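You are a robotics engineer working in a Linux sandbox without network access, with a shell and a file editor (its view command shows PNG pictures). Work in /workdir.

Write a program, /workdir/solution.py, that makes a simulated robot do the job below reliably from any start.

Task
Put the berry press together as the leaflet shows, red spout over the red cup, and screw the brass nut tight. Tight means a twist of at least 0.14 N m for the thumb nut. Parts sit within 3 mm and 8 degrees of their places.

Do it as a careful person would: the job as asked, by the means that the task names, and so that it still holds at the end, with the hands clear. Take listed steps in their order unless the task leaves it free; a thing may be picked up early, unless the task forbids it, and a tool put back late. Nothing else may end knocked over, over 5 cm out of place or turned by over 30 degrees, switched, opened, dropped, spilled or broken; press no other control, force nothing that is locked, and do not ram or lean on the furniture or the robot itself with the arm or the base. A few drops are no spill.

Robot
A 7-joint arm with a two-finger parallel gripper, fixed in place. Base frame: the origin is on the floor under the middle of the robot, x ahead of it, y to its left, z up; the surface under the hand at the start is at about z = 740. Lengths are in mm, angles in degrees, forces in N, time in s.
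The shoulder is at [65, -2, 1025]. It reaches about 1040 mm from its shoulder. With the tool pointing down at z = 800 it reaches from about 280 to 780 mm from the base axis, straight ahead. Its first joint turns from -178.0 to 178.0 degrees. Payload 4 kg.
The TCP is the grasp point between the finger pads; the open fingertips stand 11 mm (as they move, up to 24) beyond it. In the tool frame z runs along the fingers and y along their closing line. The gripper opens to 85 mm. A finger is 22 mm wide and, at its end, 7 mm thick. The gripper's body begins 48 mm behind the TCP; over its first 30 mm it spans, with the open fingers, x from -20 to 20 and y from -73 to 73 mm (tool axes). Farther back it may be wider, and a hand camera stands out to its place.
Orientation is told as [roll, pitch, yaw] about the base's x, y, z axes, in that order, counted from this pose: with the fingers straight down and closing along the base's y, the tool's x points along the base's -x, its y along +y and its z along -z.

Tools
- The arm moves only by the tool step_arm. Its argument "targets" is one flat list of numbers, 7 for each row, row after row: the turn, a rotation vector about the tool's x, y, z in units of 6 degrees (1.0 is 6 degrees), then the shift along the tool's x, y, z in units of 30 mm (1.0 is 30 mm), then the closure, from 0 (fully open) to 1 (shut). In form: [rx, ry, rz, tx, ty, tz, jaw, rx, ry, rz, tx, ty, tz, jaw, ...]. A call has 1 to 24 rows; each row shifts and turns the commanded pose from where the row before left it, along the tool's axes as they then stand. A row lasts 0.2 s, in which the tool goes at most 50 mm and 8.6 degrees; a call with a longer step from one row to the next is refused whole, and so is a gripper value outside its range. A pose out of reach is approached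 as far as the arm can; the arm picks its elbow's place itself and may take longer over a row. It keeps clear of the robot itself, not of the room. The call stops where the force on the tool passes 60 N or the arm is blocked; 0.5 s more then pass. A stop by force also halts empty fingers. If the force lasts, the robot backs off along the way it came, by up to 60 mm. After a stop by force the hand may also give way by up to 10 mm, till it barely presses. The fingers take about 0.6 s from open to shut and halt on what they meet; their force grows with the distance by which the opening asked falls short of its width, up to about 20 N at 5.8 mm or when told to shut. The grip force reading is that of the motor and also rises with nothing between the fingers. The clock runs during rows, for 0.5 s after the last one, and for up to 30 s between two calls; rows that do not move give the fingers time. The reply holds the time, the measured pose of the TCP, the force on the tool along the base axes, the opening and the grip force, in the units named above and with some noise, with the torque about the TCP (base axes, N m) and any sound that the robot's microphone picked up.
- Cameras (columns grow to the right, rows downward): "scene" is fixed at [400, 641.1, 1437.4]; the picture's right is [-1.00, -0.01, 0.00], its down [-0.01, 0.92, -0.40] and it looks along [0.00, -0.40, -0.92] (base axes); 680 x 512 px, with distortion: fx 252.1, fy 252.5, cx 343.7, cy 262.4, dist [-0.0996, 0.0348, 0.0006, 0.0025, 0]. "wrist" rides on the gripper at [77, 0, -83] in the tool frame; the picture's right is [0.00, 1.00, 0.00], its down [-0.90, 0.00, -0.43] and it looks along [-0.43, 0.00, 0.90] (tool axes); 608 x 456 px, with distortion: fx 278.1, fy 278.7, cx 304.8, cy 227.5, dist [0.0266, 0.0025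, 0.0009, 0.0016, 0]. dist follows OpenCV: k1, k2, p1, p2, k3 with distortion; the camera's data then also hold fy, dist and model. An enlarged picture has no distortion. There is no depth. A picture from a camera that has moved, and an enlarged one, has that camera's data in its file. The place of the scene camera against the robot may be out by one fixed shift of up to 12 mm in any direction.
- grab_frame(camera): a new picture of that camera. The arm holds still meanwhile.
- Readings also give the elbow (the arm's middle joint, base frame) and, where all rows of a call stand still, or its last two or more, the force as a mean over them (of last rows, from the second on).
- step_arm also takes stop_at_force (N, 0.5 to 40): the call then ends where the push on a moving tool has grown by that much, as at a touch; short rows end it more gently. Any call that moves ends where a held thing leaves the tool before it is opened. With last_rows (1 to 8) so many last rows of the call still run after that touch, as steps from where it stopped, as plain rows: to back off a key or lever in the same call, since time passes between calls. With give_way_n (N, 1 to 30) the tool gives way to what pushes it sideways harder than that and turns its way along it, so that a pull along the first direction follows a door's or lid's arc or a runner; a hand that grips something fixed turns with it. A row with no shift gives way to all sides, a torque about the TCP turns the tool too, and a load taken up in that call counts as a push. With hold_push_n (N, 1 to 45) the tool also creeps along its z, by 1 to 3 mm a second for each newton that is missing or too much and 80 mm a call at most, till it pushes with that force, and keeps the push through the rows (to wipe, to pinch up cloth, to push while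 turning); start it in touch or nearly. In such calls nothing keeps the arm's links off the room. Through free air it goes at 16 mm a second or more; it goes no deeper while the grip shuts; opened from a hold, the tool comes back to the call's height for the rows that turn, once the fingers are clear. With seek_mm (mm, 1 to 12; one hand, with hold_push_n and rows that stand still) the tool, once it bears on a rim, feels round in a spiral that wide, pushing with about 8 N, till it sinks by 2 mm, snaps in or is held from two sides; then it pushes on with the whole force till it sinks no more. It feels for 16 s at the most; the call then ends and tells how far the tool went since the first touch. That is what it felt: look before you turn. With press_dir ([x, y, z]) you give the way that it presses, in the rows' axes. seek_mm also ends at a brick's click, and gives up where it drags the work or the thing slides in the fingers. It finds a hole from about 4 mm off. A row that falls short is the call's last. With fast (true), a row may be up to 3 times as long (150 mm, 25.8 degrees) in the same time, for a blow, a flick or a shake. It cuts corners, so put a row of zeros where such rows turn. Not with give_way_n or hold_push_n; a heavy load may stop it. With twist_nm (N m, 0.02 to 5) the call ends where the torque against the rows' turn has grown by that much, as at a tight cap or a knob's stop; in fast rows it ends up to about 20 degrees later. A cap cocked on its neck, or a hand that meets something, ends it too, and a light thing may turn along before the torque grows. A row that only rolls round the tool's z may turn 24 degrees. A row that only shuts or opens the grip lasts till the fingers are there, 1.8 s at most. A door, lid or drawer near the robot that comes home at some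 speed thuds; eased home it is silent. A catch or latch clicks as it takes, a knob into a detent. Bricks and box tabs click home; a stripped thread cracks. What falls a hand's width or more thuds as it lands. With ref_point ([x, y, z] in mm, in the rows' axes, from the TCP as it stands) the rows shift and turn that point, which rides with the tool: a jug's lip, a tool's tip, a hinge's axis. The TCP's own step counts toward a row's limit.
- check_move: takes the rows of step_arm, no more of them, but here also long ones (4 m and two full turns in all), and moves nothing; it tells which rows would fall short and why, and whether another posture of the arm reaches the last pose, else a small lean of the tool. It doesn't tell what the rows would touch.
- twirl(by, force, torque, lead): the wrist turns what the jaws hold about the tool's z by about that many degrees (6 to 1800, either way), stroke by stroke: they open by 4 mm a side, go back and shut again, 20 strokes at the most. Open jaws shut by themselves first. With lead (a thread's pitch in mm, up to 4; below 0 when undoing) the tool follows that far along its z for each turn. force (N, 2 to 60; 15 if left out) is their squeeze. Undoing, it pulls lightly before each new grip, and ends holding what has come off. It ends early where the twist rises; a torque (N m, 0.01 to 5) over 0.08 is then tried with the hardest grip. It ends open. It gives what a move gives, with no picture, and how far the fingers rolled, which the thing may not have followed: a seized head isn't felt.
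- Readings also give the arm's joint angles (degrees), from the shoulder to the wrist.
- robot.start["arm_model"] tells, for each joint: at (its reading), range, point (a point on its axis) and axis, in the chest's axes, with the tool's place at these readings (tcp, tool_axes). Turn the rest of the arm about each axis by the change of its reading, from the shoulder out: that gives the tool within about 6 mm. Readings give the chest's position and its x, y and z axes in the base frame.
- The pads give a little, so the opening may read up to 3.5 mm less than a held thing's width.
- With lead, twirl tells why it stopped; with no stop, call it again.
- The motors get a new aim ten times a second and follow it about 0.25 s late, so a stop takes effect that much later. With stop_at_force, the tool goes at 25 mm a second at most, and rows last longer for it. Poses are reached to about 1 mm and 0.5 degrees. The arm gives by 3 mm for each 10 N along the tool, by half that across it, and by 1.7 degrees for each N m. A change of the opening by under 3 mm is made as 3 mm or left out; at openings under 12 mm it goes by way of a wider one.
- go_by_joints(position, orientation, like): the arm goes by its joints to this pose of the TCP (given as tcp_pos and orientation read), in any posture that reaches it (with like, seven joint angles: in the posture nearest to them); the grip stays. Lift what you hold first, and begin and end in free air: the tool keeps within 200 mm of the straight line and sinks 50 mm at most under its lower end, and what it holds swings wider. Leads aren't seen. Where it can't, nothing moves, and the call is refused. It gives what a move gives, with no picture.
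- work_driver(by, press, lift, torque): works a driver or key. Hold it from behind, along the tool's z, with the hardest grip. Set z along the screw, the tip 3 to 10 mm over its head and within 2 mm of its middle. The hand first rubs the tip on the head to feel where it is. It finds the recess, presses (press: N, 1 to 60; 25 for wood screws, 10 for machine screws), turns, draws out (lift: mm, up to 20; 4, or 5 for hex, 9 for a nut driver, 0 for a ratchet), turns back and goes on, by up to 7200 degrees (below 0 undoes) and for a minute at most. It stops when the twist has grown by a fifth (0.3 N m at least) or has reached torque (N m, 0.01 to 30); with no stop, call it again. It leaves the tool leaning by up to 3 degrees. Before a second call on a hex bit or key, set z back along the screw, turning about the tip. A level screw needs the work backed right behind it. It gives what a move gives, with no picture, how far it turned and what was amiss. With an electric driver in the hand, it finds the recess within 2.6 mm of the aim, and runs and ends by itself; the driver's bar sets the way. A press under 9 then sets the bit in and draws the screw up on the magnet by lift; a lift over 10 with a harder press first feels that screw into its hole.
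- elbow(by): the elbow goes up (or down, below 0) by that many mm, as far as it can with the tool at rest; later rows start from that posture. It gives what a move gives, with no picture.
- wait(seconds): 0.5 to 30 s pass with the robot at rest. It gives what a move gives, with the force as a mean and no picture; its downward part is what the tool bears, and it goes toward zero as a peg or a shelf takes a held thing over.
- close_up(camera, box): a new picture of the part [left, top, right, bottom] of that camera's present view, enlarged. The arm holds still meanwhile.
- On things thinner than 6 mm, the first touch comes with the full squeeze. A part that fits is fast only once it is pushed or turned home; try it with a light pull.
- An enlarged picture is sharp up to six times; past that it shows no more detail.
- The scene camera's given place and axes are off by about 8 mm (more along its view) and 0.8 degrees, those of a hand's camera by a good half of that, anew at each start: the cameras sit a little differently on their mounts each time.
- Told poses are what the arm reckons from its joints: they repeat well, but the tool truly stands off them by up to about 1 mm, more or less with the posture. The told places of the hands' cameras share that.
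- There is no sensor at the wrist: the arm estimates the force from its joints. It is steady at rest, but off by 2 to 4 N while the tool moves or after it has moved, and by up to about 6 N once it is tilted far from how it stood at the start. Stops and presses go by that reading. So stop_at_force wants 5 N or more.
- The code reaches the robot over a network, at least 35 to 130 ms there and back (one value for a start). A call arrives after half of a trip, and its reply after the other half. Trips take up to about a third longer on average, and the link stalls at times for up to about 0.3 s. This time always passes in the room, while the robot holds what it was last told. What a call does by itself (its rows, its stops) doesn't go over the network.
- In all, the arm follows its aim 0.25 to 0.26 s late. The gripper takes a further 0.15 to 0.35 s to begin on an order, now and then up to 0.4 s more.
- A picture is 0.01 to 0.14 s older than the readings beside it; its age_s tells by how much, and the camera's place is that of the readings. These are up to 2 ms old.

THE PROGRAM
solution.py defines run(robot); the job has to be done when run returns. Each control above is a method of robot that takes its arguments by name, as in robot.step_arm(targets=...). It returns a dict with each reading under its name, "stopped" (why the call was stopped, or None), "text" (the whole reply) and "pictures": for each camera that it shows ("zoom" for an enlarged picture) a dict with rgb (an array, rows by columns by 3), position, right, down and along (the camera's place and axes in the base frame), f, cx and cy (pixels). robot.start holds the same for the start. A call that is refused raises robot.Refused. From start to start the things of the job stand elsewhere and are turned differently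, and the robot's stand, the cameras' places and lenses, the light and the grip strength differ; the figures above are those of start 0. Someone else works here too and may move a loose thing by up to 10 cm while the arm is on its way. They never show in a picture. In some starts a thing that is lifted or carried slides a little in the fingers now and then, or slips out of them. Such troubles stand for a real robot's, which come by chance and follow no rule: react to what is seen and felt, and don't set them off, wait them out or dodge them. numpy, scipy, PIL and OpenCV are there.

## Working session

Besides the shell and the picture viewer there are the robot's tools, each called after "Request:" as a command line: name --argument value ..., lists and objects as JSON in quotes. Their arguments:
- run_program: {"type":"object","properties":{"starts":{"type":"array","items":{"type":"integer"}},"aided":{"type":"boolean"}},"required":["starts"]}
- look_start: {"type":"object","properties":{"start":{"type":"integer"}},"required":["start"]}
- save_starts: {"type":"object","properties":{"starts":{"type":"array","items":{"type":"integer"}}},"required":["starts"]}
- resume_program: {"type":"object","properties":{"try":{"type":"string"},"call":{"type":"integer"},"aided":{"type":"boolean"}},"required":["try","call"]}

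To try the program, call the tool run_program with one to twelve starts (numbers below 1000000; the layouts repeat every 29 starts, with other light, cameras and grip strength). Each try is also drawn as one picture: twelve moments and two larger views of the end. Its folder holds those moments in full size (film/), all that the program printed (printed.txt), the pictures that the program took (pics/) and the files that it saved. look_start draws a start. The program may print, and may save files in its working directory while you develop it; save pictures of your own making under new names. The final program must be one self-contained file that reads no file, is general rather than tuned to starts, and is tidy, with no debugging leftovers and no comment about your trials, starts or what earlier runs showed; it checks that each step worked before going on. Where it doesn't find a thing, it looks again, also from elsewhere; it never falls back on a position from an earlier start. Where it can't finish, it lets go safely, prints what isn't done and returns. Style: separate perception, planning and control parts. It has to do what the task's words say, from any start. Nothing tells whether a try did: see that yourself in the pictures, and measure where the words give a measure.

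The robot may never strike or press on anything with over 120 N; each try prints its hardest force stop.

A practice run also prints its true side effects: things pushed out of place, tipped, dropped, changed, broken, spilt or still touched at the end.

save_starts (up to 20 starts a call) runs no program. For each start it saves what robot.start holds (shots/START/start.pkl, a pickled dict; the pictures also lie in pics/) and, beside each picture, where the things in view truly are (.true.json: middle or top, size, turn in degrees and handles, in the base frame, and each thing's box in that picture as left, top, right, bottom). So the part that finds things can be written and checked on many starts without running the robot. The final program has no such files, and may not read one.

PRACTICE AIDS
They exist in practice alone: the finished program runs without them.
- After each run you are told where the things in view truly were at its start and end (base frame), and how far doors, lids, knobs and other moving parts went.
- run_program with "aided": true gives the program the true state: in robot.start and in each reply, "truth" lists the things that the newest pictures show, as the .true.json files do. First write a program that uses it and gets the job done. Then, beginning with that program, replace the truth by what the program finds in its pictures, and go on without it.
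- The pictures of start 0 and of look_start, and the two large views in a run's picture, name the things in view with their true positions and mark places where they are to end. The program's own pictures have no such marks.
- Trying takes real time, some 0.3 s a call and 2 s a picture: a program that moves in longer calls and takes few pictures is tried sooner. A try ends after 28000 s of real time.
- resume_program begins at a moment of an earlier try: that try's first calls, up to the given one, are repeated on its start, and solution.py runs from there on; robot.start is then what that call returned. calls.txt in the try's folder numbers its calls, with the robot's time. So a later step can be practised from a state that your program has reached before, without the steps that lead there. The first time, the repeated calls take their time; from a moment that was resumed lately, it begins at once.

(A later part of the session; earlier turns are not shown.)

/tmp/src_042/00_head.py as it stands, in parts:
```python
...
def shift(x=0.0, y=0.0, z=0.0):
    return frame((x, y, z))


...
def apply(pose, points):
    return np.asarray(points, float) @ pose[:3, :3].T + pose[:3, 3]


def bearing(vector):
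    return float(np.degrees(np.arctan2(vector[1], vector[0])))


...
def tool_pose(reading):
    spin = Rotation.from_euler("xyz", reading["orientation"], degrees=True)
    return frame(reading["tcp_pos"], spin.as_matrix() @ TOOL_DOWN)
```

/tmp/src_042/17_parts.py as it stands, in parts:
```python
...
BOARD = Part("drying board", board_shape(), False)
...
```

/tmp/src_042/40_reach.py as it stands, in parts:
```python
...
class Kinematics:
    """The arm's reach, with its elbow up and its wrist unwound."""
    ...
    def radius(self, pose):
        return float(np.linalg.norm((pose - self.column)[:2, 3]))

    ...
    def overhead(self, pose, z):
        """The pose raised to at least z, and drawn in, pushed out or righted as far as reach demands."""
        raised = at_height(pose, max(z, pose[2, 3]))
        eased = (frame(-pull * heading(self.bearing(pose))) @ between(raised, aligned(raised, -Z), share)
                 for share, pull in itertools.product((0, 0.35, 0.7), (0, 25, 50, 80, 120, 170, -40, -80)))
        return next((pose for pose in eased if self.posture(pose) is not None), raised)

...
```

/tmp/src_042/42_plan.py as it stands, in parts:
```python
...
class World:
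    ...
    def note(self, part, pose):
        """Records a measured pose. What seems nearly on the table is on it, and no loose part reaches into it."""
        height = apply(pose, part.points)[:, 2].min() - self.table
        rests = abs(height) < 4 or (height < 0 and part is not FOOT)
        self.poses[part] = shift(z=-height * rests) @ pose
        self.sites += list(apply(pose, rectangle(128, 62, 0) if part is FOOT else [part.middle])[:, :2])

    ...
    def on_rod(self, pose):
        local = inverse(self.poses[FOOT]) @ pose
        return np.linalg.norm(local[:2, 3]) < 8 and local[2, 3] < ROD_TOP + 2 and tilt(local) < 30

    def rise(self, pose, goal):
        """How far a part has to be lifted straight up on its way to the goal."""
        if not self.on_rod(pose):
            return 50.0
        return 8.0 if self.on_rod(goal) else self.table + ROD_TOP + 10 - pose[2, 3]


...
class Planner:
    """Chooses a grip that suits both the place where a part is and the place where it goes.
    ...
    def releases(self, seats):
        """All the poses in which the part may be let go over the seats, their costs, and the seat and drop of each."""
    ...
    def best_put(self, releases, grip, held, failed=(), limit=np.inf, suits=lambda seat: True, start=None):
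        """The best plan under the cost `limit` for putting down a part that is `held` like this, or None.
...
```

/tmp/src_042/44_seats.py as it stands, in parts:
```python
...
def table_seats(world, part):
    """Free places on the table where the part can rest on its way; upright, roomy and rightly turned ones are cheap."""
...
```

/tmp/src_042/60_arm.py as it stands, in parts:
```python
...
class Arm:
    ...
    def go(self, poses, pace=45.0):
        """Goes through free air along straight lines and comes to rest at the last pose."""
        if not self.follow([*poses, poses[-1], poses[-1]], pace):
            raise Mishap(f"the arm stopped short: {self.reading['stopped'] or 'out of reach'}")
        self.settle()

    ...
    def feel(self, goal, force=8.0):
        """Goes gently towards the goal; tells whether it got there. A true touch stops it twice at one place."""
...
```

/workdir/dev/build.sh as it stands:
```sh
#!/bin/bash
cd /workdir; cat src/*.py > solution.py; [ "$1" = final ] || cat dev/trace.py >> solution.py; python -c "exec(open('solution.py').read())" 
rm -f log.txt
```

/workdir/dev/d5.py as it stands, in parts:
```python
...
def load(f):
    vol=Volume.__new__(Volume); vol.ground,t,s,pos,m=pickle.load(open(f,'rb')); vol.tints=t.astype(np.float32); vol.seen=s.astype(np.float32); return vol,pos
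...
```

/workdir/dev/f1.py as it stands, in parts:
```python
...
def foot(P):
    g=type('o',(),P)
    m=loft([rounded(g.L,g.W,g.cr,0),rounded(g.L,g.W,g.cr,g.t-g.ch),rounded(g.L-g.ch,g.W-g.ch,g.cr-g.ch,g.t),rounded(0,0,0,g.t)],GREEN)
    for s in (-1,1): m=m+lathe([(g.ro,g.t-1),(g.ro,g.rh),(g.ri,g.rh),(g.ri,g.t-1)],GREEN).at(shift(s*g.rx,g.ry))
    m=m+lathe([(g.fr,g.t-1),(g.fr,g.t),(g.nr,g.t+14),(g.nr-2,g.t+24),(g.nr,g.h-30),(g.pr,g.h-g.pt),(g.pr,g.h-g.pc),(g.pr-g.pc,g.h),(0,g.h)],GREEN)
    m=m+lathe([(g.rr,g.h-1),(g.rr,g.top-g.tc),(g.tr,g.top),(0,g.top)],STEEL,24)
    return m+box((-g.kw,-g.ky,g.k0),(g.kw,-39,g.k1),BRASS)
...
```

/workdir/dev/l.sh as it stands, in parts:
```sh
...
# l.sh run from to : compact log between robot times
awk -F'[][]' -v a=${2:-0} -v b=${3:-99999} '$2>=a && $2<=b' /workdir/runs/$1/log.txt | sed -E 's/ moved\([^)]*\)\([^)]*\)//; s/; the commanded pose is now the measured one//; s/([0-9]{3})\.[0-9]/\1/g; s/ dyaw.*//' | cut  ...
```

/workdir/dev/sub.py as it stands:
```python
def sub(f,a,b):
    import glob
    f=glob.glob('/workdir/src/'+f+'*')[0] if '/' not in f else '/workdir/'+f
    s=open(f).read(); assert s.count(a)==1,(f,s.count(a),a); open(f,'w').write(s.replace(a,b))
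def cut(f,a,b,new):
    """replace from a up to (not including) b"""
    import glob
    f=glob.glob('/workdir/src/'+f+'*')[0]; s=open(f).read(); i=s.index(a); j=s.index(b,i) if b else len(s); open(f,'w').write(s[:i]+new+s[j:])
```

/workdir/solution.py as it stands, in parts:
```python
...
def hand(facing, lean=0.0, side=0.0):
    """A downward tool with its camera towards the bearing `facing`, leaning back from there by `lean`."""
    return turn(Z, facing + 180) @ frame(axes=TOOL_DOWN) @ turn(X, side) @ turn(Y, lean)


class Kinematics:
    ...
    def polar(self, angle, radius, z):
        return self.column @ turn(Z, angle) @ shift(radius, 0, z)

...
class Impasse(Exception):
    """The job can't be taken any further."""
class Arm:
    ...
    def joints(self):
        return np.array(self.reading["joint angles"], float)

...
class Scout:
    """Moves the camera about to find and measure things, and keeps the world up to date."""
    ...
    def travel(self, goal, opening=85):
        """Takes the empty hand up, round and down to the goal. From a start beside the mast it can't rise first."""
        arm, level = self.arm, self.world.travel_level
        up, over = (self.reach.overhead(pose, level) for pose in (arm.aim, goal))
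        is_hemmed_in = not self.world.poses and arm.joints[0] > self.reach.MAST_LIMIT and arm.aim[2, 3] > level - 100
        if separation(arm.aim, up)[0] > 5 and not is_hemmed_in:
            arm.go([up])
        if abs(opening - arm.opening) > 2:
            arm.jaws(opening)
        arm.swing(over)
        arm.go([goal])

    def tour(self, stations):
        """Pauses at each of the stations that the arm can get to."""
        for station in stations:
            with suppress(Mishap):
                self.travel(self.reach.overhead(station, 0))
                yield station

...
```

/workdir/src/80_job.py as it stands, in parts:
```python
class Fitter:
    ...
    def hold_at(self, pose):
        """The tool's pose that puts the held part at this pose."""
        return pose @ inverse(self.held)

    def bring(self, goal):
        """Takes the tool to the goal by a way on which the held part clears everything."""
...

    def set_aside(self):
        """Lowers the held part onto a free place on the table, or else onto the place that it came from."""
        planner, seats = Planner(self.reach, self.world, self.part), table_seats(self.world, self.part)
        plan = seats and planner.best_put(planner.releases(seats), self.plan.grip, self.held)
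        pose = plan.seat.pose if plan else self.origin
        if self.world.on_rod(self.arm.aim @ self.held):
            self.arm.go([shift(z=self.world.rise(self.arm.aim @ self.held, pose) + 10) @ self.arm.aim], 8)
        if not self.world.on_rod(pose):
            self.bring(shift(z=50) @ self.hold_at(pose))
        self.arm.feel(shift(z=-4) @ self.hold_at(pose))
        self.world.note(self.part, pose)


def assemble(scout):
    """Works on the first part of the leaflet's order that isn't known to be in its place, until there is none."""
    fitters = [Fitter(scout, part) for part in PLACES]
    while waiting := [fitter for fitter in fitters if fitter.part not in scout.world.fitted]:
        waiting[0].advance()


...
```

Request:
run_program --starts '[202,211,212,213,214,215,216,217,218,219]' --aided true

```text
start 202: the program ran to its end; ended at 1046 s after 506 calls; force stops 0; side effects: none; picture: runs/043_start202/film.png
truly, at the start (base frame, mm): berry press foot middle [347.0, 496.0, 854.0], turned -38.0 degrees; pulp cup middle [257.0, 343.0, 769.0], turned -157.0 degrees; juice cup middle [161.0, 374.0, 769.0], turned -132.0 degrees; press bowl middle [221.0, 738.0, 773.0], turned 114.0 degrees; cone sieve middle [123.0, 641.0, 774.0], turned 137.0 degrees; auger middle [355.0, 174.0, 794.0], turned -117.0 degrees; hopper middle [550.0, 312.0, 755.0], turned 96.0 degrees; berry press crank middle [178.0, 466.0, 762.0], turned -28.0 degrees; thumb nut middle [288.0, 248.0, 749.0], turned 128.0 degrees; drying board middle [369.0, 258.0, 763.0], turned -47.0 degrees; leaflet middle [598.0, 604.0, 873.0], turned -45.0 degrees
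truly, at the end (base frame, mm): berry press foot middle [347.0, 496.0, 854.0], turned -38.0 degrees; pulp cup middle [277.0, 552.0, 785.0], turned -116.0 degrees; juice cup middle [417.0, 440.0, 785.0], turned 148.0 degrees; press bowl middle [345.0, 496.0, 857.0], turned -37.0 degrees; cone sieve middle [347.0, 496.0, 874.0], turned 39.0 degrees; auger middle [347.0, 496.0, 898.0], turned -19.0 degrees; hopper middle [347.0, 495.0, 916.0], turned 148.0 degrees; berry press crank middle [333.0, 455.0, 957.0], turned -109.0 degrees; thumb nut middle [347.0, 496.0, 964.0], turned -121.0 degrees; leaflet middle [598.0, 604.0, 873.0], turned -45.0 degrees; drying board middle [369.0, 258.0, 763.0], turned -47.0 degrees
truly, parts that move: egg box lid turns from 0 (shut) to 150 (open) degrees: -0 at the start, -0 to -0 on the way, -0 at the end
The press is put together and its nut is tight.
['the arm stopped short: stopped in row 9:'] 206

start 211: the program ran to its end; ended at 1047 s after 508 calls; force stops 0; side effects: none; picture: runs/043_start211/film.png
truly, at the start (base frame, mm): berry press foot middle [489.0, 529.0, 854.0], turned -46.0 degrees; pulp cup middle [228.0, 595.0, 769.0], turned -37.0 degrees; juice cup middle [341.0, 389.0, 769.0], turned -130.0 degrees; press bowl middle [289.0, 704.0, 773.0], turned -28.0 degrees; cone sieve middle [294.0, 512.0, 774.0], turned 51.0 degrees; auger middle [595.0, 150.0, 763.0], turned 92.0 degrees; hopper middle [651.0, 344.0, 755.0], turned -3.0 degrees; berry press crank middle [430.0, 346.0, 762.0], turned 86.0 degrees; thumb nut middle [503.0, 157.0, 749.0], turned -177.0 degrees; drying board middle [529.0, 273.0, 763.0], turned -49.0 degrees
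truly, at the end (base frame, mm): berry press foot middle [488.0, 529.0, 854.0], turned -46.0 degrees; pulp cup middle [425.0, 594.0, 785.0], turned -102.0 degrees; juice cup middle [551.0, 465.0, 785.0], turned -161.0 degrees; press bowl middle [487.0, 530.0, 857.0], turned -46.0 degrees; cone sieve middle [488.0, 529.0, 874.0], turned 22.0 degrees; auger middle [488.0, 529.0, 898.0], turned 106.0 degrees; hopper middle [488.0, 529.0, 916.0], turned 11.0 degrees; berry press crank middle [530.0, 541.0, 957.0], turned 16.0 degrees; thumb nut middle [488.0, 529.0, 964.0], turned -174.0 degrees; leaflet middle [630.0, 681.0, 873.0], turned -39.0 degrees; orange feeding bottle middle [216.0, 831.0, 799.0], turned -45.0 degrees; green hood middle [127.0, 750.0, 765.0], turned -45.0 degrees
truly, parts that move: egg box lid turns from 0 (shut) to 150 (open) degrees: -0 at the start, -0 to -0 on the way, -0 at the end
The press is put together and its nut is tight.
['it is no longer where it was'] 196

start 212: the program ran to its end; ended at 967 s after 476 calls; force stops 0; side effects: none; picture: runs/043_start212/film.png
truly, at the start (base frame, mm): berry press foot middle [314.0, 489.0, 854.0], turned 131.0 degrees; pulp cup middle [174.0, 435.0, 769.0], turned -174.0 degrees; juice cup middle [284.0, 319.0, 769.0], turned 11.0 degrees; press bowl middle [162.0, 670.0, 773.0], turned 39.0 degrees; cone sieve middle [-9.0, 670.0, 774.0], turned 136.0 degrees; auger middle [358.0, 243.0, 806.0], turned -45.0 degrees; hopper middle [482.0, 355.0, 755.0], turned 127.0 degrees; berry press crank middle [80.0, 485.0, 762.0], turned 49.0 degrees; thumb nut middle [462.0, 227.0, 749.0], turned 80.0 degrees; drying board middle [373.0, 228.0, 763.0],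 turned -45.0 degrees; leaflet middle [457.0, 679.0, 873.0], turned -46.0 degrees
truly, at the end (base frame, mm): berry press foot middle [314.0, 489.0, 854.0], turned 131.0 degrees; pulp cup middle [375.0, 422.0, 785.0], turned 153.0 degrees; juice cup middle [254.0, 556.0, 785.0], turned -113.0 degrees; press bowl middle [316.0, 488.0, 857.0], turned 132.0 degrees; cone sieve middle [315.0, 489.0, 874.0], turned 87.0 degrees; auger middle [314.0, 488.0, 898.0], turned -64.0 degrees; hopper middle [315.0, 489.0, 916.0], turned 139.0 degrees; berry press crank middle [295.0, 527.0, 957.0], turned 116.0 degrees; thumb nut middle [314.0, 489.0, 964.0], turned 150.0 degrees; leaflet middle [457.0, 679.0, 873.0], turned -46.0 degrees; drying board middle [373.0, 228.0, 763.0], turned -45.0 degrees
truly, parts that move: egg box lid turns from 0 (shut) to 150 (open) degrees: -0 at the start, -0 to -0 on the way, -0 at the end
The press is put together and its nut is tight.
None 175

start 213: the program ran to its end; ended at 1026 s after 490 calls; force stops 0; side effects: none; picture: runs/043_start213/film.png
truly, at the start (base frame, mm): berry press foot middle [405.0, 451.0, 854.0], turned -38.0 degrees; pulp cup middle [145.0, 379.0, 769.0], turned -36.0 degrees; juice cup middle [207.0, 443.0, 769.0], turned -39.0 degrees; press bowl middle [159.0, 633.0, 773.0], turned 5.0 degrees; cone sieve middle [63.0, 471.0, 774.0], turned 175.0 degrees; auger middle [317.0, 172.0, 794.0], turned 72.0 degrees; hopper middle [566.0, 284.0, 755.0], turned -18.0 degrees; berry press crank middle [323.0, 335.0, 762.0], turned -19.0 degrees; thumb nut middle [378.0, 231.0, 749.0], turned -147.0 degrees
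truly, at the end (base frame, mm): berry press foot middle [405.0, 451.0, 854.0], turned -38.0 degrees; pulp cup middle [334.0, 507.0, 785.0], turned -175.0 degrees; juice cup middle [475.0, 395.0, 785.0], turned -85.0 degrees; press bowl middle [404.0, 452.0, 857.0], turned -39.0 degrees; cone sieve middle [404.0, 451.0, 874.0], turned 47.0 degrees; auger middle [404.0, 451.0, 898.0], turned 61.0 degrees; hopper middle [404.0, 451.0, 916.0], turned 35.0 degrees; berry press crank middle [442.0, 430.0, 957.0], turned -29.0 degrees; thumb nut middle [405.0, 451.0, 964.0], turned -93.0 degrees; leaflet middle [522.0, 600.0, 873.0], turned -45.0 degrees
truly, parts that move: egg box lid turns from 0 (shut) to 150 (open) degrees: -0 at the start, -0 to -0 on the way, -0 at the end
The press is put together and its nut is tight.
None 188

start 214: the program ran to its end; ended at 1012 s after 496 calls; force stops 0; side effects: none; picture: runs/043_start214/film.png
truly, at the start (base frame, mm): berry press foot middle [448.0, 603.0, 854.0], turned -43.0 degrees; pulp cup middle [447.0, 385.0, 769.0], turned -24.0 degrees; juice cup middle [287.0, 402.0, 769.0], turned 145.0 degrees; press bowl middle [222.0, 729.0, 773.0], turned -40.0 degrees; cone sieve middle [218.0, 553.0, 774.0], turned 12.0 degrees; auger middle [474.0, 219.0, 794.0], turned -109.0 degrees; hopper middle [613.0, 393.0, 755.0], turned 150.0 degrees; berry press crank middle [340.0, 482.0, 762.0], turned 111.0 degrees; thumb nut middle [361.0, 315.0, 749.0], turned 22.0 degrees; egg box lid middle [665.0, 0.0, 814.0], turned to -0.0 degrees (shut 0.0, open 150.0); drying board middle [515.0, 298.0, 763.0], turned -45.0 degrees; egg box middle [665.0, 0.0, 773.0], turned 145.0 degrees
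truly, at the end (base frame, mm): berry press foot middle [448.0, 603.0, 854.0], turned -43.0 degrees; pulp cup middle [382.0, 665.0, 785.0], turned -98.0 degrees; juice cup middle [514.0, 541.0, 785.0], turned 103.0 degrees; press bowl middle [448.0, 605.0, 857.0], turned -43.0 degrees; cone sieve middle [449.0, 604.0, 874.0], turned -16.0 degrees; auger middle [448.0, 603.0, 898.0], turned -32.0 degrees; hopper middle [449.0, 604.0, 916.0], turned -178.0 degrees; berry press crank middle [471.0, 640.0, 957.0], turned 58.0 degrees; thumb nut middle [448.0, 603.0, 964.0], turned -35.0 degrees; leaflet middle [596.0, 732.0, 873.0], turned -45.0 degrees; drying board middle [515.0, 298.0, 763.0], turned -45.0 degrees
truly, parts that move: egg box lid turns from 0 (shut) to 150 (open) degrees: -0 at the start, -0 to -0 on the way, -0 at the end
The press is put together and its nut is tight.
None 175

start 215: the program ran to its end; ended at 1094 s after 523 calls; force stops 0; side effects: none; picture: runs/043_start215/film.png
truly, at the start (base frame, mm): berry press foot middle [327.0, 601.0, 854.0], turned -50.0 degrees; pulp cup middle [173.0, 561.0, 769.0], turned 68.0 degrees; juice cup middle [321.0, 377.0, 769.0], turned -11.0 degrees; press bowl middle [186.0, 822.0, 773.0], turned -125.0 degrees; cone sieve middle [91.0, 633.0, 774.0], turned 25.0 degrees; auger middle [392.0, 215.0, 794.0], turned 129.0 degrees; hopper middle [506.0, 379.0, 755.0], turned -11.0 degrees; berry press crank middle [251.0, 439.0, 762.0], turned 65.0 degrees; thumb nut middle [222.0, 502.0, 749.0], turned -125.0 degrees
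truly, at the end (base frame, mm): berry press foot middle [327.0, 601.0, 854.0], turned -50.0 degrees; pulp cup middle [269.0, 670.0, 785.0], turned -42.0 degrees; juice cup middle [385.0, 533.0, 785.0], turned 59.0 degrees; press bowl middle [326.0, 602.0, 857.0], turned -49.0 degrees; cone sieve middle [326.0, 600.0, 874.0], turned -71.0 degrees; auger middle [326.0, 601.0, 898.0], turned 49.0 degrees; hopper middle [326.0, 601.0, 916.0], turned 44.0 degrees; berry press crank middle [359.0, 573.0, 957.0], turned -41.0 degrees; thumb nut middle [327.0, 601.0, 964.0], turned -132.0 degrees; leaflet middle [533.0, 686.0, 873.0], turned -48.0 degrees; drying board middle [420.0, 277.0, 763.0], turned -38.0 degrees
truly, parts that move: egg box lid turns from 0 (shut) to 150 (open) degrees: -0 at the start, -0 to -0 on the way, -0 at the end
The press is put together and its nut is tight.
['it is no longer where it was'] 208

start 216: the program ran to its end; ended at 7 s after 5 calls; force stops 0; side effects: none; picture: runs/043_start216/film.png
truly, at the start (base frame, mm): berry press foot middle [307.0, 565.0, 854.0], turned -47.0 degrees; pulp cup middle [178.0, 523.0, 769.0], turned 60.0 degrees; juice cup middle [166.0, 404.0, 769.0], turned 121.0 degrees; press bowl middle [109.0, 801.0, 773.0], turned -138.0 degrees; cone sieve middle [87.0, 590.0, 774.0], turned 139.0 degrees; auger middle [336.0, 246.0, 794.0], turned 121.0 degrees; hopper middle [499.0, 386.0, 755.0], turned -24.0 degrees; berry press crank middle [-18.0, 551.0, 762.0], turned -58.0 degrees; thumb nut middle [554.0, 294.0, 749.0], turned 132.0 degrees
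truly, at the end (base frame, mm): berry press foot middle [307.0, 565.0, 854.0], turned -47.0 degrees; pulp cup middle [178.0, 523.0, 769.0], turned 60.0 degrees; juice cup middle [166.0, 404.0, 769.0], turned 121.0 degrees; press bowl middle [109.0, 801.0, 773.0], turned -138.0 degrees; cone sieve middle [87.0, 590.0, 774.0], turned 139.0 degrees; auger middle [336.0, 246.0, 794.0], turned 121.0 degrees; hopper middle [499.0, 386.0, 755.0], turned -24.0 degrees; berry press crank middle [-18.0, 551.0, 762.0], turned -58.0 degrees; thumb nut middle [554.0, 294.0, 749.0], turned 132.0 degrees
Not done: the press's foot is nowhere to be seen. Still to fit: pulp cup, juice cup, bowl, sieve, auger, hopper, crank, nut; the nut is not known to be tight.
['the arm stopped short: out of reach', 'the arm stopped short: out of reach', 'the arm stopped short: out of reach'] 1

start 217: the program ran to its end; ended at 965 s after 492 calls; force stops 0; side effects: none; picture: runs/043_start217/film.png
truly, at the start (base frame, mm): berry press foot middle [363.0, 503.0, 854.0], turned -49.0 degrees; pulp cup middle [159.0, 516.0, 769.0], turned -35.0 degrees; juice cup middle [304.0, 321.0, 769.0], turned -148.0 degrees; press bowl middle [188.0, 703.0, 773.0], turned -130.0 degrees; cone sieve middle [33.0, 544.0, 774.0], turned -115.0 degrees; auger middle [332.0, 208.0, 794.0], turned 170.0 degrees; hopper middle [541.0, 316.0, 755.0], turned 57.0 degrees; berry press crank middle [232.0, 428.0, 762.0], turned -84.0 degrees; thumb nut middle [442.0, 271.0, 749.0], turned -100.0 degrees; drying board middle [419.0, 202.0, 763.0], turned -63.0 degrees
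truly, at the end (base frame, mm): berry press foot middle [363.0, 503.0, 854.0], turned -49.0 degrees; pulp cup middle [304.0, 572.0, 785.0], turned -158.0 degrees; juice cup middle [422.0, 436.0, 785.0], turned 148.0 degrees; press bowl middle [362.0, 504.0, 857.0], turned -49.0 degrees; cone sieve middle [363.0, 503.0, 874.0], turned 152.0 degrees; auger middle [363.0, 504.0, 898.0], turned -90.0 degrees; hopper middle [363.0, 503.0, 916.0], turned 97.0 degrees; berry press crank middle [363.0, 460.0, 957.0], turned -90.0 degrees; thumb nut middle [363.0, 503.0, 964.0], turned -70.0 degrees; leaflet middle [578.0, 622.0, 873.0], turned -45.0 degrees; drying board middle [419.0, 202.0, 763.0], turned -63.0 degrees
truly, parts that move: egg box lid turns from 0 (shut) to 150 (open) degrees: -0 at the start, -0 to -0 on the way, -0 at the end
The press is put together and its nut is tight.
None 172

start 218: the program ran to its end; ended at 1069 s after 542 calls; force stops 0; side effects: none; picture: runs/043_start218/film.png
truly, at the start (base frame, mm): berry press foot middle [435.0, 601.0, 854.0], turned -41.0 degrees; pulp cup middle [203.0, 480.0, 769.0], turned -147.0 degrees; juice cup middle [411.0, 448.0, 769.0], turned 140.0 degrees; press bowl middle [205.0, 776.0, 773.0], turned 47.0 degrees; cone sieve middle [117.0, 623.0, 774.0], turned -67.0 degrees; auger middle [472.0, 350.0, 806.0], turned -40.0 degrees; hopper middle [592.0, 431.0, 755.0], turned 147.0 degrees; berry press crank middle [297.0, 481.0, 762.0], turned 140.0 degrees; thumb nut middle [409.0, 298.0, 749.0], turned 71.0 degrees
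truly, at the end (base frame, mm): berry press foot middle [435.0, 601.0, 854.0], turned -41.0 degrees; pulp cup middle [367.0, 660.0, 785.0], turned -158.0 degrees; juice cup middle [504.0, 542.0, 785.0], turned -156.0 degrees; press bowl middle [435.0, 602.0, 857.0], turned -41.0 degrees; cone sieve middle [435.0, 602.0, 874.0], turned -109.0 degrees; auger middle [435.0, 601.0, 898.0], turned -26.0 degrees; hopper middle [436.0, 602.0, 916.0], turned -180.0 degrees; berry press crank middle [454.0, 640.0, 957.0], turned 64.0 degrees; thumb nut middle [435.0, 601.0, 964.0], turned 157.0 degrees; leaflet middle [583.0, 760.0, 873.0], turned -45.0 degrees; drying board middle [212.0, 614.0, 763.0], turned -34.0 degrees
truly, parts that move: egg box lid turns from 0 (shut) to 150 (open) degrees: -0 at the start, -0 to -0 on the way, -0 at the end
The press is put together and its nut is tight.
["it isn't in the jaws as it should be", 'the arm stopped short: stopped in row 8:'] 177

start 219: the program ran to its end; ended at 1078 s after 501 calls; force stops 0; side effects: none; picture: runs/043_start219/film.png
truly, at the start (base frame, mm): berry press foot middle [360.0, 451.0, 854.0], turned -54.0 degrees; pulp cup middle [79.0, 416.0, 769.0], turned 125.0 degrees; juice cup middle [309.0, 289.0, 769.0], turned 101.0 degrees; press bowl middle [142.0, 621.0, 773.0], turned 97.0 degrees; cone sieve middle [33.0, 506.0, 774.0], turned -136.0 degrees; auger middle [464.0, 233.0, 772.0], turned 6.0 degrees; hopper middle [549.0, 251.0, 755.0], turned -58.0 degrees; berry press crank middle [212.0, 365.0, 762.0], turned 105.0 degrees; thumb nut middle [589.0, 354.0, 749.0], turned 121.0 degrees; drying board middle [427.0, 134.0, 763.0], turned -51.0 degrees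; egg box lid middle [594.0, -141.0, 814.0], turned to -0.0 degrees (shut 0.0, open 150.0); egg box middle [594.0, -141.0, 773.0], turned 145.0 degrees
truly, at the end (base frame, mm): berry press foot middle [359.0, 451.0, 854.0], turned -54.0 degrees; pulp cup middle [306.0, 525.0, 785.0], turned -19.0 degrees; juice cup middle [411.0, 378.0, 785.0], turned -148.0 degrees; press bowl middle [358.0, 452.0, 857.0], turned -55.0 degrees; cone sieve middle [359.0, 451.0, 874.0], turned 110.0 degrees; auger middle [359.0, 450.0, 898.0], turned 123.0 degrees; hopper middle [358.0, 450.0, 916.0], turned -22.0 degrees; berry press crank middle [395.0, 474.0, 957.0], turned 33.0 degrees; thumb nut middle [359.0, 451.0, 964.0], turned -168.0 degrees; leaflet middle [490.0, 627.0, 873.0], turned -42.0 degrees; drying board middle [427.0, 134.0, 763.0], turned -51.0 degrees
truly, parts that move: egg box lid turns from 0 (shut) to 150 (open) degrees: -0 at the start, -0 to -0 on the way, -0 at the end
The press is put together and its nut is tight.
None 169
```

```bash
cd /workdir; cat runs/043_start216/log.txt | cut -c1-420; echo; grep -n "auger\|MISHAP\|follow\|sound\|board" runs/043_start218/log.txt | sed -E 's/ moved\([^)]*\)\([^)]*\)//; s/; the commanded pose is now the measured one//' | cut -c1-230 | head -50
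```

```text
[3]   follow False  off(-16.8 53.5 -7.1) 0.3deg at (-21 263 1063) F (-1.1 -0.2 -0.9) w 85.2 (29 28 -110 106 26 84 37)  ["out of reach, approached as far as the arm can: row 3 (row 3: the arm would meet the robot's body; short by 13.0 mm and 0.0 degrees)"]
[3] MISHAP the arm stopped short: out of reach
[4]   follow False  off(-14.7 47.9 -7.2) 0.3deg at (-21 263 1063) F (-0.9 -0.2 -1.2) w 85.2 (29 28 -109 106 26 84 37)  ["out of reach, approached as far as the arm can: row 1 (row 1: the arm would meet the robot's body; short by 25.0 mm and 0.0 degrees)"]
[4] MISHAP the arm stopped short: out of reach
[5]   follow False  off(-14.7 47.8 -7.2) 0.0deg at (-21 263 1063) F (-0.9 -0.1 -1.3) w 85.2 (29 28 -109 106 26 84 37)  ["out of reach, approached as far as the arm can: row 1 (row 1: the arm would meet the robot's body; short by 25.0 mm and 0.0 degrees)"]
[5] MISHAP the arm stopped short: out of reach

8:[60] detect auger 8 ['0.82(471 350)', '0.50(202 482)', '0.40(447 361)']
12:[60] detect drying board 8 ['0.74(488 335)', '0.42(538 109)', '0.39(394 56)']
58:[386] o38 inspect auger s0.95 c0.74 at(471.5 348.8 751.4) tilt 0.3 err(-0.5 -0.9 -0.6) ttilt 0 dyaw 40.0
59:[386] PLAN auger c2.0 35/25>6/25 d0 S0 play12 seat(434.3 601.0 844.0)
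60:[396] o39 approach auger s0.96 c0.64 at(471.2 349.3 751.4) tilt 0.3 err(-0.8 -0.3 -0.6) ttilt 0 dyaw 40.0
61:[398] o40 approach auger s0.94 c0.64 at(471.3 349.5 751.4) tilt 0.3 err(-0.7 -0.2 -0.6) ttilt 0 dyaw 40.0
63:[404] o41 watch auger s0.47 c0.42 at(474.9 346.9 794.6) tilt 4.5 err(2.0 2.1 24.4) ttilt 1 dyaw 14.1
64:[404] MISHAP it isn't in the jaws as it should be
66:[413]   follow False {'stop_at_force': 8.0} off(0.6 1.2 47.4) 0.4deg at (194 623 877) F (1.2 -0.2 -2.3) w 14.0 (70 40 -3 87 -21 34 49) stopped in row 3: the force on the tool changed by as much as was asked; the commanded pose 
67:[414]   follow False {'stop_at_force': 8.0} off(0.1 0.3 47.4) 0.4deg at (194 622 877) F (1.2 -1.1 0.0) w 14.0 (70 40 -3 87 -21 33 49) stopped in row 2: the force on the tool changed by as much as was asked; the commanded pose n
68:[432] o42 inspect auger s0.96 c0.80 at(193.2 624.2 750.8) tilt 0.4 err(0.1 -1.4 -1.2) ttilt 0 dyaw 15.0
69:[432] PLAN auger c2.0 27/25>6/25 d0 S0 play12 seat(434.3 601.0 844.0)
70:[445] o43 approach auger s0.97 c0.86 at(193.1 624.7 750.8) tilt 0.4 err(-0.1 -0.9 -1.2) ttilt 0 dyaw 15.0
71:[447] o44 approach auger s0.95 c0.77 at(192.9 624.8 750.8) tilt 0.4 err(-0.3 -0.9 -1.2) ttilt 0 dyaw 15.0
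73:[453] o45 watch auger s0.95 c0.68 at(193.0 626.4 802.7) tilt 0.4 err(-0.5 0.4 -0.3) ttilt 1 dyaw 15.0
75:[458] o47 watch auger s0.95 c0.73 at(411.7 562.5 989.7) tilt 0.2 err(-1.3 0.4 -0.3) ttilt 0 dyaw 15.0
76:[462] o48 watch auger s0.94 c0.74 at(434.0 601.6 973.6) tilt 0.2 err(-0.9 0.4 -0.4) ttilt 0 dyaw 15.0
77:[463] o49 watch auger s0.94 c0.73 at(433.8 601.0 959.6) tilt 0.3 err(-0.9 0.2 0.6) ttilt 0 dyaw 15.0
78:[485] o50 inspect auger s0.96 c0.50 at(433.7 599.7 843.0) tilt 0.3 err(-0.3 -0.9 -1.0) ttilt 0 dyaw 14.9
93:[585] o63 locate_square auger's square s0.94 c0.99 at(433.5 599.8 844.9) tilt 0.3 err(-0.4 -0.8 0.9) ttilt 0 dyaw 0.2
94:[585] o64 locate_square auger's square s0.70 c0.68 at(431.9 602.5 843.5) tilt 0.3 err(-2.1 1.9 -0.5) ttilt 0 dyaw 19.7
95:[585] o65 locate_square auger's square s0.65 c0.62 at(435.7 602.4 842.9) tilt 0.3 err(1.7 1.7 -1.1) ttilt 0 dyaw 40.0
96:[585] o66 locate_square auger's square s0.83 c0.82 at(433.9 601.1 841.7) tilt 0.3 err(-0.3 0.4 -2.3) ttilt 0 dyaw 0.7
97:[585] o67 locate_square auger's square s0.94 c0.99 at(433.8 599.8 844.9) tilt 0.3 err(-0.3 -0.9 0.9) ttilt 0 dyaw 0.2
98:[585] o68 locate_square auger's square s0.94 c0.99 at(433.6 599.8 844.9) tilt 0.3 err(-0.4 -0.9 0.9) ttilt 0 dyaw 0.2
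104:[622] o72 sight auger's square s0.92 c1.00 at(433.8 600.7 844.0) tilt 0.0 err(-0.2 -0.3 -0.0) ttilt 0 dyaw 0.1
114:[677]   follow False  off(-0.3 0.7 0.1) 0.2deg at (409 294 820) F (2.2 -1.9 -1.9) w 0.0 (25 35 -5 109 -24 34 95) stopped in row 8: the held thing left the tool []
115:[677] MISHAP the arm stopped short: stopped in row 8: the held thing left the tool
128:[806]   follow True  off(0.9 0.9 1.7) 0.2deg at (436 596 993) F (2.5 -1.4 -0.5) w 42.7 (47 52 -16 39 -1 78 48)  []
129:[867]   follow True  off(0.6 1.6 1.6) 0.1deg at (436 596 991) F (2.8 -0.6 -2.5) w 43.0 (47 52 -14 40 -2 77 48)  []
130:[898]   follow True  off(-0.6 0.7 2.2) 0.2deg at (428 600 990) F (1.6 -2.1 2.9) w 28.7 (69 51 14 41 2 77 -48)  []
131:[938]   follow True  off(1.3 1.2 2.1) 0.2deg at (437 596 989) F (2.8 0.3 -2.3) w 43.0 (46 52 -19 40 2 77 47)  []
132:[982]   follow True  off(1.0 1.1 1.6) 0.2deg at (436 596 987) F (1.1 -0.5 -0.7) w 43.0 (46 52 -18 40 1 76 47)  []
133:[1025]   follow True  off(0.9 1.3 1.9) 0.2deg at (436 596 987) F (1.7 -0.3 -1.4) w 42.7 (46 52 -19 40 2 77 47)  []
```

View /workdir/runs/043_start218/film.png

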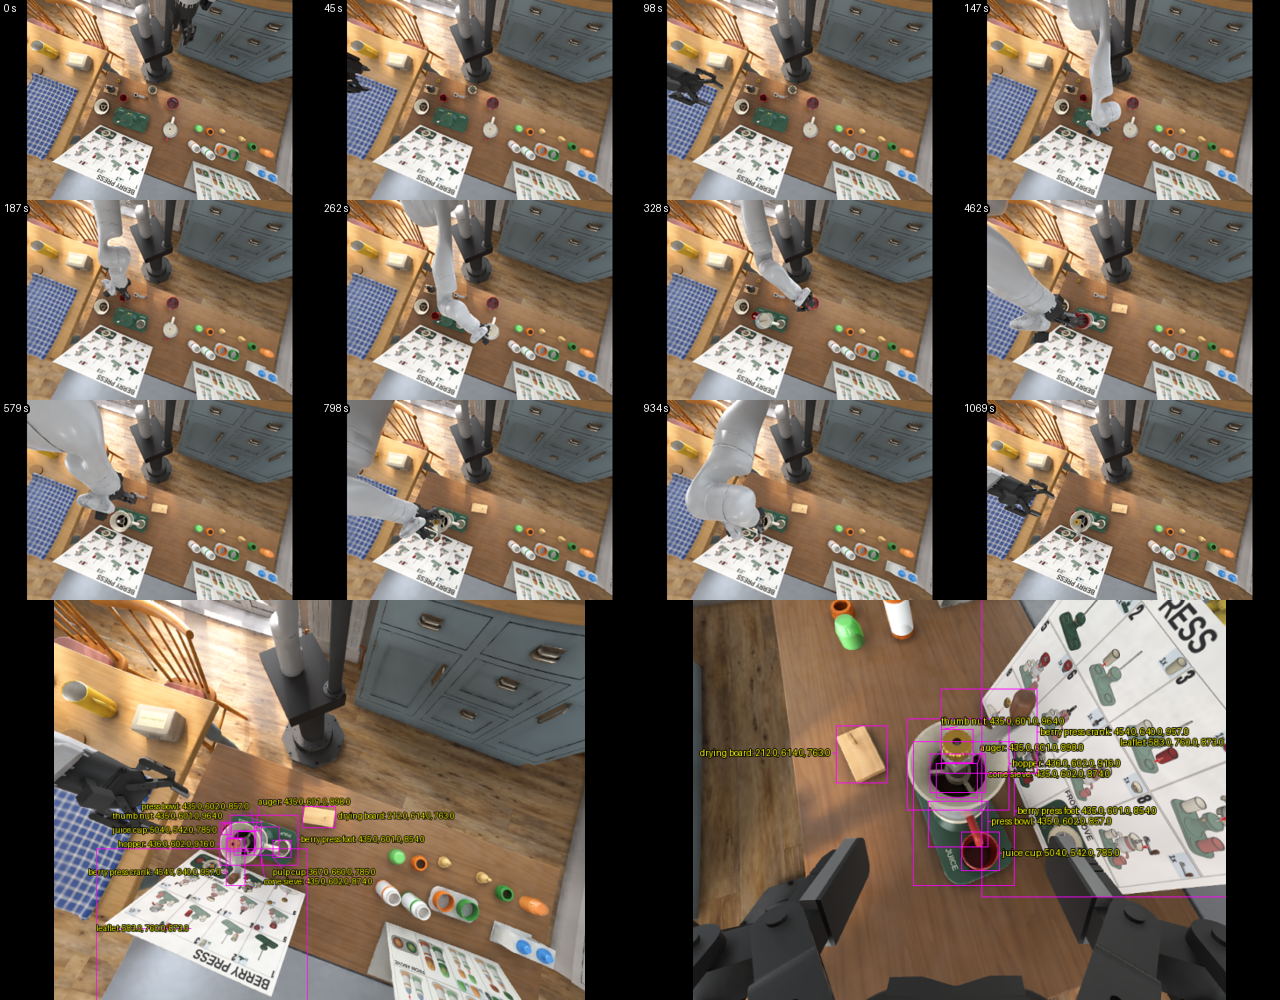

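```bash
cd /workdir; cat > /tmp/e.py <<'E'
exec(open('/workdir/dev/sub.py').read())
cut('80','    def set_aside(self):','def assemble','''    def set_aside(self):
        """Lowers the held part onto a free place on the table, or else onto the place that it came from.

        One that has only been lifted off the drying board goes back there, as the peg may still be in it."""
        now = self.arm.aim @ self.held
        is_over_board = BOARD in self.world.poses and np.linalg.norm((now - self.origin)[:2, 3]) < 15 \\
            and cKDTree(apply(self.world.poses[BOARD], BOARD.points)).query(self.origin[:3, 3])[0] < 10
        planner, seats = Planner(self.reach, self.world, self.part), table_seats(self.world, self.part)
        plan = seats and not is_over_board and planner.best_put(planner.releases(seats), self.plan.grip, self.held)
        pose = plan.seat.pose if plan else self.origin
        if self.world.on_rod(now):
            self.arm.go([shift(z=self.world.rise(now, pose) + 10) @ self.arm.aim], 8)
        if not self.world.on_rod(pose) and not is_over_board:
            self.bring(shift(z=50) @ self.hold_at(pose))
        self.arm.feel(shift(z=-4) @ self.hold_at(pose))
        self.world.note(self.part, pose)


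''')
E
python /tmp/e.py; ls shots | tr '\n' ' '; python - <<'E'
import glob,json
for s in (216,218):
    print(s,open(f'/workdir/runs/043_start{s}/pics/000_wrist.json').read()[:60])
E
```

```text
0 1 10 11 12 13 14 2 3 4 5 6 7 8 9 216 {"position": [-131.0, 372.1, 1131.4], "right": [0.0013, 1.0,
218 {"position": [-76.4, 375.9, 1163.3], "right": [-0.0017, 1.0,
```

Request:
save_starts --starts '[216,1000,1001,1002,1003,1004,1005,1006,1007,1008,1009,1010,1011,1012,1013,1014,1015,1016,1017,1018]'

```text
shots/216: start.pkl, pics/000_scene.true.json, pics/000_wrist.true.json
shots/1000: start.pkl, pics/000_scene.true.json, pics/000_wrist.true.json
shots/1001: start.pkl, pics/000_scene.true.json, pics/000_wrist.true.json
shots/1002: start.pkl, pics/000_scene.true.json, pics/000_wrist.true.json
shots/1003: start.pkl, pics/000_scene.true.json, pics/000_wrist.true.json
shots/1004: start.pkl, pics/000_scene.true.json, pics/000_wrist.true.json
shots/1005: start.pkl, pics/000_scene.true.json, pics/000_wrist.true.json
shots/1006: start.pkl, pics/000_scene.true.json, pics/000_wrist.true.json
shots/1007: start.pkl, pics/000_scene.true.json, pics/000_wrist.true.json
shots/1008: start.pkl, pics/000_scene.true.json, pics/000_wrist.true.json
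shots/1009: start.pkl, pics/000_scene.true.json, pics/000_wrist.true.json
shots/1010: start.pkl, pics/000_scene.true.json, pics/000_wrist.true.json
shots/1011: start.pkl, pics/000_scene.true.json, pics/000_wrist.true.json
shots/1012: start.pkl, pics/000_scene.true.json, pics/000_wrist.true.json
shots/1013: start.pkl, pics/000_scene.true.json, pics/000_wrist.true.json
shots/1014: start.pkl, pics/000_scene.true.json, pics/000_wrist.true.json
shots/1015: start.pkl, pics/000_scene.true.json, pics/000_wrist.true.json
shots/1016: start.pkl, pics/000_scene.true.json, pics/000_wrist.true.json
shots/1017: start.pkl, pics/000_scene.true.json, pics/000_wrist.true.json
shots/1018: start.pkl, pics/000_scene.true.json, pics/000_wrist.true.json
```

```bash
cd /workdir; cat > /tmp/st.py <<'E'
exec(open('/workdir/dev/sv.py').read())
for f in sorted(glob.glob('/workdir/shots/*/start.pkl'),key=lambda f:int(f.split('/')[-2])):
    s=pickle.load(open(f,'rb')); r=Kinematics(s); T=tool_pose(s); up=r.overhead(T,1070); j=np.array(s['joint angles'])
    if abs(j[2])>25 or j[0]>82 or np.linalg.norm((up-T)[:2,3])>1 or T[2,3]<980:
        print(f.split('/')[-2],T[:3,3].round(),j.round(),'r',round(r.radius(T)),'b',round(r.bearing(T)),'up',(up-T)[:3,3].round(),np.round(s['elbow']))
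import collections
P=[]
for f in glob.glob('/workdir/runs/0[34]*/pics/000_wrist.json'):
    p=np.array(json.load(open(f))['position']); P.append((f.split('/')[-3],p))
print(len(P),'z',min(p[2] for _,p in P),max(p[2] for _,p in P)); print([(n,p.round().tolist()) for n,p in P if p[0]<-40])
E
python /tmp/st.py
```

```text
2 [ 460.  -13. 1062.] [125. -45.  79.  91.  44.  97. 136.] r 400 b -2 up [0. 0. 8.] [ 238. -232. 1328.]
3 [ 459.   26. 1060.] [-45.  43. -95.  88.  43.  95. 133.] r 400 b 4 up [ 0.  0. 10.] [ 251. -208. 1337.]
12 [ -20.  459. 1032.] [95. 23. -7. 81.  3. 77. 78.] r 466 b 100 up [ 0.  0. 38.] [  51.  161. 1413.]
14 [   9.  459. 1038.] [95. 22. -2. 81.  1. 78. 83.] r 462 b 96 up [ 0.  0. 32.] [  52.  155. 1416.]
216 [ -54.  372. 1049.] [ 80.  15. -35.  92.   9.  76.  64.] r 389 b 107 up [  50. -163.   21.] [  85.  100. 1433.]
1002 [ 447.  108. 1110.] [-28.  24. -67.  80.  21.  91. 143.] r 402 b 16 up [0. 0. 0.] [ 199.  -85. 1413.]
1005 [ 457.   49. 1032.] [-37.  26. -64.  92.  23.  77. 150.] r 400 b 7 up [ 0.  0. 38.] [ 196. -112. 1407.]
1007 [ 503.   15. 1018.] [-35.  31. -59.  86.  27.  78. 154.] r 443 b 2 up [ 0.  0. 52.] [ 229. -127. 1389.]
1008 [ 528.   33. 1050.] [-32.  37. -68.  76.  34.  88. 148.] r 469 b 4 up [ 0.  0. 20.] [ 264. -139. 1366.]
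1014 [ 451.   93. 1070.] [-31.  24. -66.  86.  22.  84. 144.] r 402 b 13 up [0. 0. 0.] [ 200.  -95. 1410.]
1015 [ 460.  121. 1070.] [-23.  25. -60.  83.  22.  84. 142.] r 418 b 17 up [0. 0. 0.] [ 215.  -74. 1409.]
92 z 1084.0 1192.6
[('043_start216', [-131.0, 372.0, 1131.0]), ('034_start118', [-40.0, 458.0, 1129.0]), ('030_start98', [-58.0, 376.0, 1174.0]), ('042_start208', [-115.0, 458.0, 1099.0]), ('036_start133', [-146.0, 461.0, 1103.0]), ('038_start28', [-76.0, 376.0, 1178.0]), ('043_start215', [-153.0, 369.0, 1132.0]), ('035_start125', [-111.0, 375.0, 1162.0]), ('037_start162', [-78.0, 376.0, 1150.0]), ('031_start98', [-58.0, 376.0, 1174.0]), ('043_start218', [-76.0, 376.0, 1163.0])]
```

```bash
cd /workdir; cat > /tmp/e.py <<'E'
exec(open('/workdir/dev/sub.py').read())
sub('70','''        is_hemmed_in = not self.world.poses and arm.joints[0] > self.reach.MAST_LIMIT and arm.aim[2, 3] > level - 100
''','''        is_hemmed_in = not self.world.poses and arm.aim[2, 3] > level - 100 \\
            and max(arm.joints[0], self.reach.bearing(arm.aim)) > self.reach.MAST_LIMIT
''')
E
python /tmp/e.py; dev/build.sh final; awk 'length>120' solution.py; dev/build.sh; cat >> solution.py <<'E'
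def _short(self,foot,known=None):
    middle=self.reach.bearing(foot)
    n=len(list(self.tour(self.reach.polar(middle+a,r,self.world.travel_level)@hand(f,l) for a,r,f,l in self.STATIONS[:1])))
    raise Impasse(f'short test, {n} station, foot {foot[:3,3].round()}')
Scout.survey=_short
E
```

```text
(no output)
```

Request:
run_program --starts '[216,215,98,218]' --aided true

```text
start 216: the program ran to its end; ended at 16 s after 7 calls; force stops 0; side effects: none; picture: runs/045_start216/film.png
truly, at the start (base frame, mm): berry press foot middle [307.0, 565.0, 854.0], turned -47.0 degrees; pulp cup middle [178.0, 523.0, 769.0], turned 60.0 degrees; juice cup middle [166.0, 404.0, 769.0], turned 121.0 degrees; press bowl middle [109.0, 801.0, 773.0], turned -138.0 degrees; cone sieve middle [87.0, 590.0, 774.0], turned 139.0 degrees; auger middle [336.0, 246.0, 794.0], turned 121.0 degrees; hopper middle [499.0, 386.0, 755.0], turned -24.0 degrees; berry press crank middle [-18.0, 551.0, 762.0], turned -58.0 degrees; thumb nut middle [554.0, 294.0, 749.0], turned 132.0 degrees
truly, at the end (base frame, mm): berry press foot middle [307.0, 565.0, 854.0], turned -47.0 degrees; pulp cup middle [178.0, 523.0, 769.0], turned 60.0 degrees; juice cup middle [166.0, 404.0, 769.0], turned 121.0 degrees; press bowl middle [109.0, 801.0, 773.0], turned -138.0 degrees; cone sieve middle [87.0, 590.0, 774.0], turned 139.0 degrees; auger middle [336.0, 246.0, 794.0], turned 121.0 degrees; hopper middle [499.0, 386.0, 755.0], turned -24.0 degrees; berry press crank middle [-18.0, 551.0, 762.0], turned -58.0 degrees; thumb nut middle [554.0, 294.0, 749.0], turned 132.0 degrees; green hood middle [-49.0, 785.0, 765.0], turned -45.0 degrees; orange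 feeding bottle middle [39.0, 866.0, 799.0], turned -45.0 degrees; orange screw ring middle [-116.0, 845.0, 750.0], turned -45.0 degrees; green feeding bottle middle [-25.0, 944.0, 799.0], turned -45.0 degrees; teat middle [-205.0, 884.0, 761.0], turned -45.0 degrees
Not done: short test, 1 station, foot [306. 563. 743.]. Still to fit: pulp cup, juice cup, bowl, sieve, auger, hopper, crank, nut; the nut is not known to be tight.
None 4

start 215: the program ran to its end; ended at 15 s after 7 calls; force stops 0; side effects: none; picture: runs/045_start215/film.png
truly, at the start (base frame, mm): berry press foot middle [327.0, 601.0, 854.0], turned -50.0 degrees; pulp cup middle [173.0, 561.0, 769.0], turned 68.0 degrees; juice cup middle [321.0, 377.0, 769.0], turned -11.0 degrees; press bowl middle [186.0, 822.0, 773.0], turned -125.0 degrees; cone sieve middle [91.0, 633.0, 774.0], turned 25.0 degrees; auger middle [392.0, 215.0, 794.0], turned 129.0 degrees; hopper middle [506.0, 379.0, 755.0], turned -11.0 degrees; berry press crank middle [251.0, 439.0, 762.0], turned 65.0 degrees; thumb nut middle [222.0, 502.0, 749.0], turned -125.0 degrees
truly, at the end (base frame, mm): berry press foot middle [327.0, 601.0, 854.0], turned -50.0 degrees; pulp cup middle [173.0, 561.0, 769.0], turned 68.0 degrees; press bowl middle [186.0, 822.0, 773.0], turned -125.0 degrees; cone sieve middle [91.0, 633.0, 774.0], turned 25.0 degrees; hopper middle [506.0, 379.0, 755.0], turned -11.0 degrees; berry press crank middle [251.0, 439.0, 762.0], turned 65.0 degrees; thumb nut middle [222.0, 502.0, 749.0], turned -125.0 degrees; green hood middle [-14.0, 820.0, 765.0], turned -45.0 degrees; orange feeding bottle middle [74.0, 902.0, 799.0], turned -45.0 degrees; orange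 screw ring middle [-81.0, 880.0, 750.0], turned -45.0 degrees; green feeding bottle middle [11.0, 979.0, 799.0], turned -45.0 degrees; teat middle [-170.0, 919.0, 761.0], turned -45.0 degrees
Not done: short test, 1 station, foot [325. 607. 743.]. Still to fit: pulp cup, juice cup, bowl, sieve, auger, hopper, crank, nut; the nut is not known to be tight.
None 4

start 98: the program ran to its end; ended at 17 s after 7 calls; force stops 0; side effects: none; picture: runs/045_start98/film.png
truly, at the start (base frame, mm): berry press foot middle [448.0, 603.0, 854.0], turned -43.0 degrees; pulp cup middle [447.0, 385.0, 769.0], turned -24.0 degrees; juice cup middle [287.0, 402.0, 769.0], turned 145.0 degrees; press bowl middle [222.0, 729.0, 773.0], turned -40.0 degrees; cone sieve middle [218.0, 553.0, 774.0], turned 12.0 degrees; auger middle [474.0, 219.0, 794.0], turned -109.0 degrees; hopper middle [613.0, 393.0, 755.0], turned 150.0 degrees; berry press crank middle [340.0, 482.0, 762.0], turned 111.0 degrees; thumb nut middle [361.0, 315.0, 749.0], turned 22.0 degrees
truly, at the end (base frame, mm): berry press foot middle [448.0, 603.0, 854.0], turned -43.0 degrees; pulp cup middle [447.0, 385.0, 769.0], turned -24.0 degrees; juice cup middle [287.0, 402.0, 769.0], turned 145.0 degrees; press bowl middle [222.0, 729.0, 773.0], turned -40.0 degrees; cone sieve middle [218.0, 553.0, 774.0], turned 12.0 degrees; auger middle [474.0, 219.0, 794.0], turned -109.0 degrees; hopper middle [613.0, 393.0, 755.0], turned 150.0 degrees; berry press crank middle [340.0, 482.0, 762.0], turned 111.0 degrees; thumb nut middle [361.0, 315.0, 749.0], turned 22.0 degrees; green hood middle [57.0, 820.0, 765.0], turned -45.0 degrees; orange feeding bottle middle [145.0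, 902.0, 799.0], turned -45.0 degrees; orange screw ring middle [-10.0, 880.0, 750.0], turned -45.0 degrees; green feeding bottle middle [82.0, 979.0, 799.0], turned -45.0 degrees; teat middle [-99.0, 919.0, 761.0], turned -45.0 degrees
Not done: short test, 1 station, foot [445. 598. 748.]. Still to fit: pulp cup, juice cup, bowl, sieve, auger, hopper, crank, nut; the nut is not known to be tight.
None 4

start 218: the program ran to its end; ended at 16 s after 7 calls; force stops 0; side effects: none; picture: runs/045_start218/film.png
truly, at the start (base frame, mm): berry press foot middle [435.0, 601.0, 854.0], turned -41.0 degrees; pulp cup middle [203.0, 480.0, 769.0], turned -147.0 degrees; juice cup middle [411.0, 448.0, 769.0], turned 140.0 degrees; press bowl middle [205.0, 776.0, 773.0], turned 47.0 degrees; cone sieve middle [117.0, 623.0, 774.0], turned -67.0 degrees; auger middle [472.0, 350.0, 806.0], turned -40.0 degrees; hopper middle [592.0, 431.0, 755.0], turned 147.0 degrees; berry press crank middle [297.0, 481.0, 762.0], turned 140.0 degrees; thumb nut middle [409.0, 298.0, 749.0], turned 71.0 degrees
truly, at the end (base frame, mm): berry press foot middle [435.0, 601.0, 854.0], turned -41.0 degrees; pulp cup middle [203.0, 480.0, 769.0], turned -147.0 degrees; juice cup middle [411.0, 448.0, 769.0], turned 140.0 degrees; press bowl middle [205.0, 776.0, 773.0], turned 47.0 degrees; cone sieve middle [117.0, 623.0, 774.0], turned -67.0 degrees; auger middle [472.0, 350.0, 806.0], turned -40.0 degrees; hopper middle [592.0, 431.0, 755.0], turned 147.0 degrees; berry press crank middle [297.0, 481.0, 762.0], turned 140.0 degrees; thumb nut middle [409.0, 298.0, 749.0], turned 71.0 degrees; green hood middle [21.0, 856.0, 765.0], turned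 -45.0 degrees; orange feeding bottle middle [110.0, 937.0, 799.0], turned -45.0 degrees; orange screw ring middle [-46.0, 916.0, 750.0], turned -45.0 degrees; green feeding bottle middle [46.0, 1015.0, 799.0], turned -45.0 degrees
Not done: short test, 1 station, foot [431. 608. 743.]. Still to fit: pulp cup, juice cup, bowl, sieve, auger, hopper, crank, nut; the nut is not known to be tight.
None 4
```

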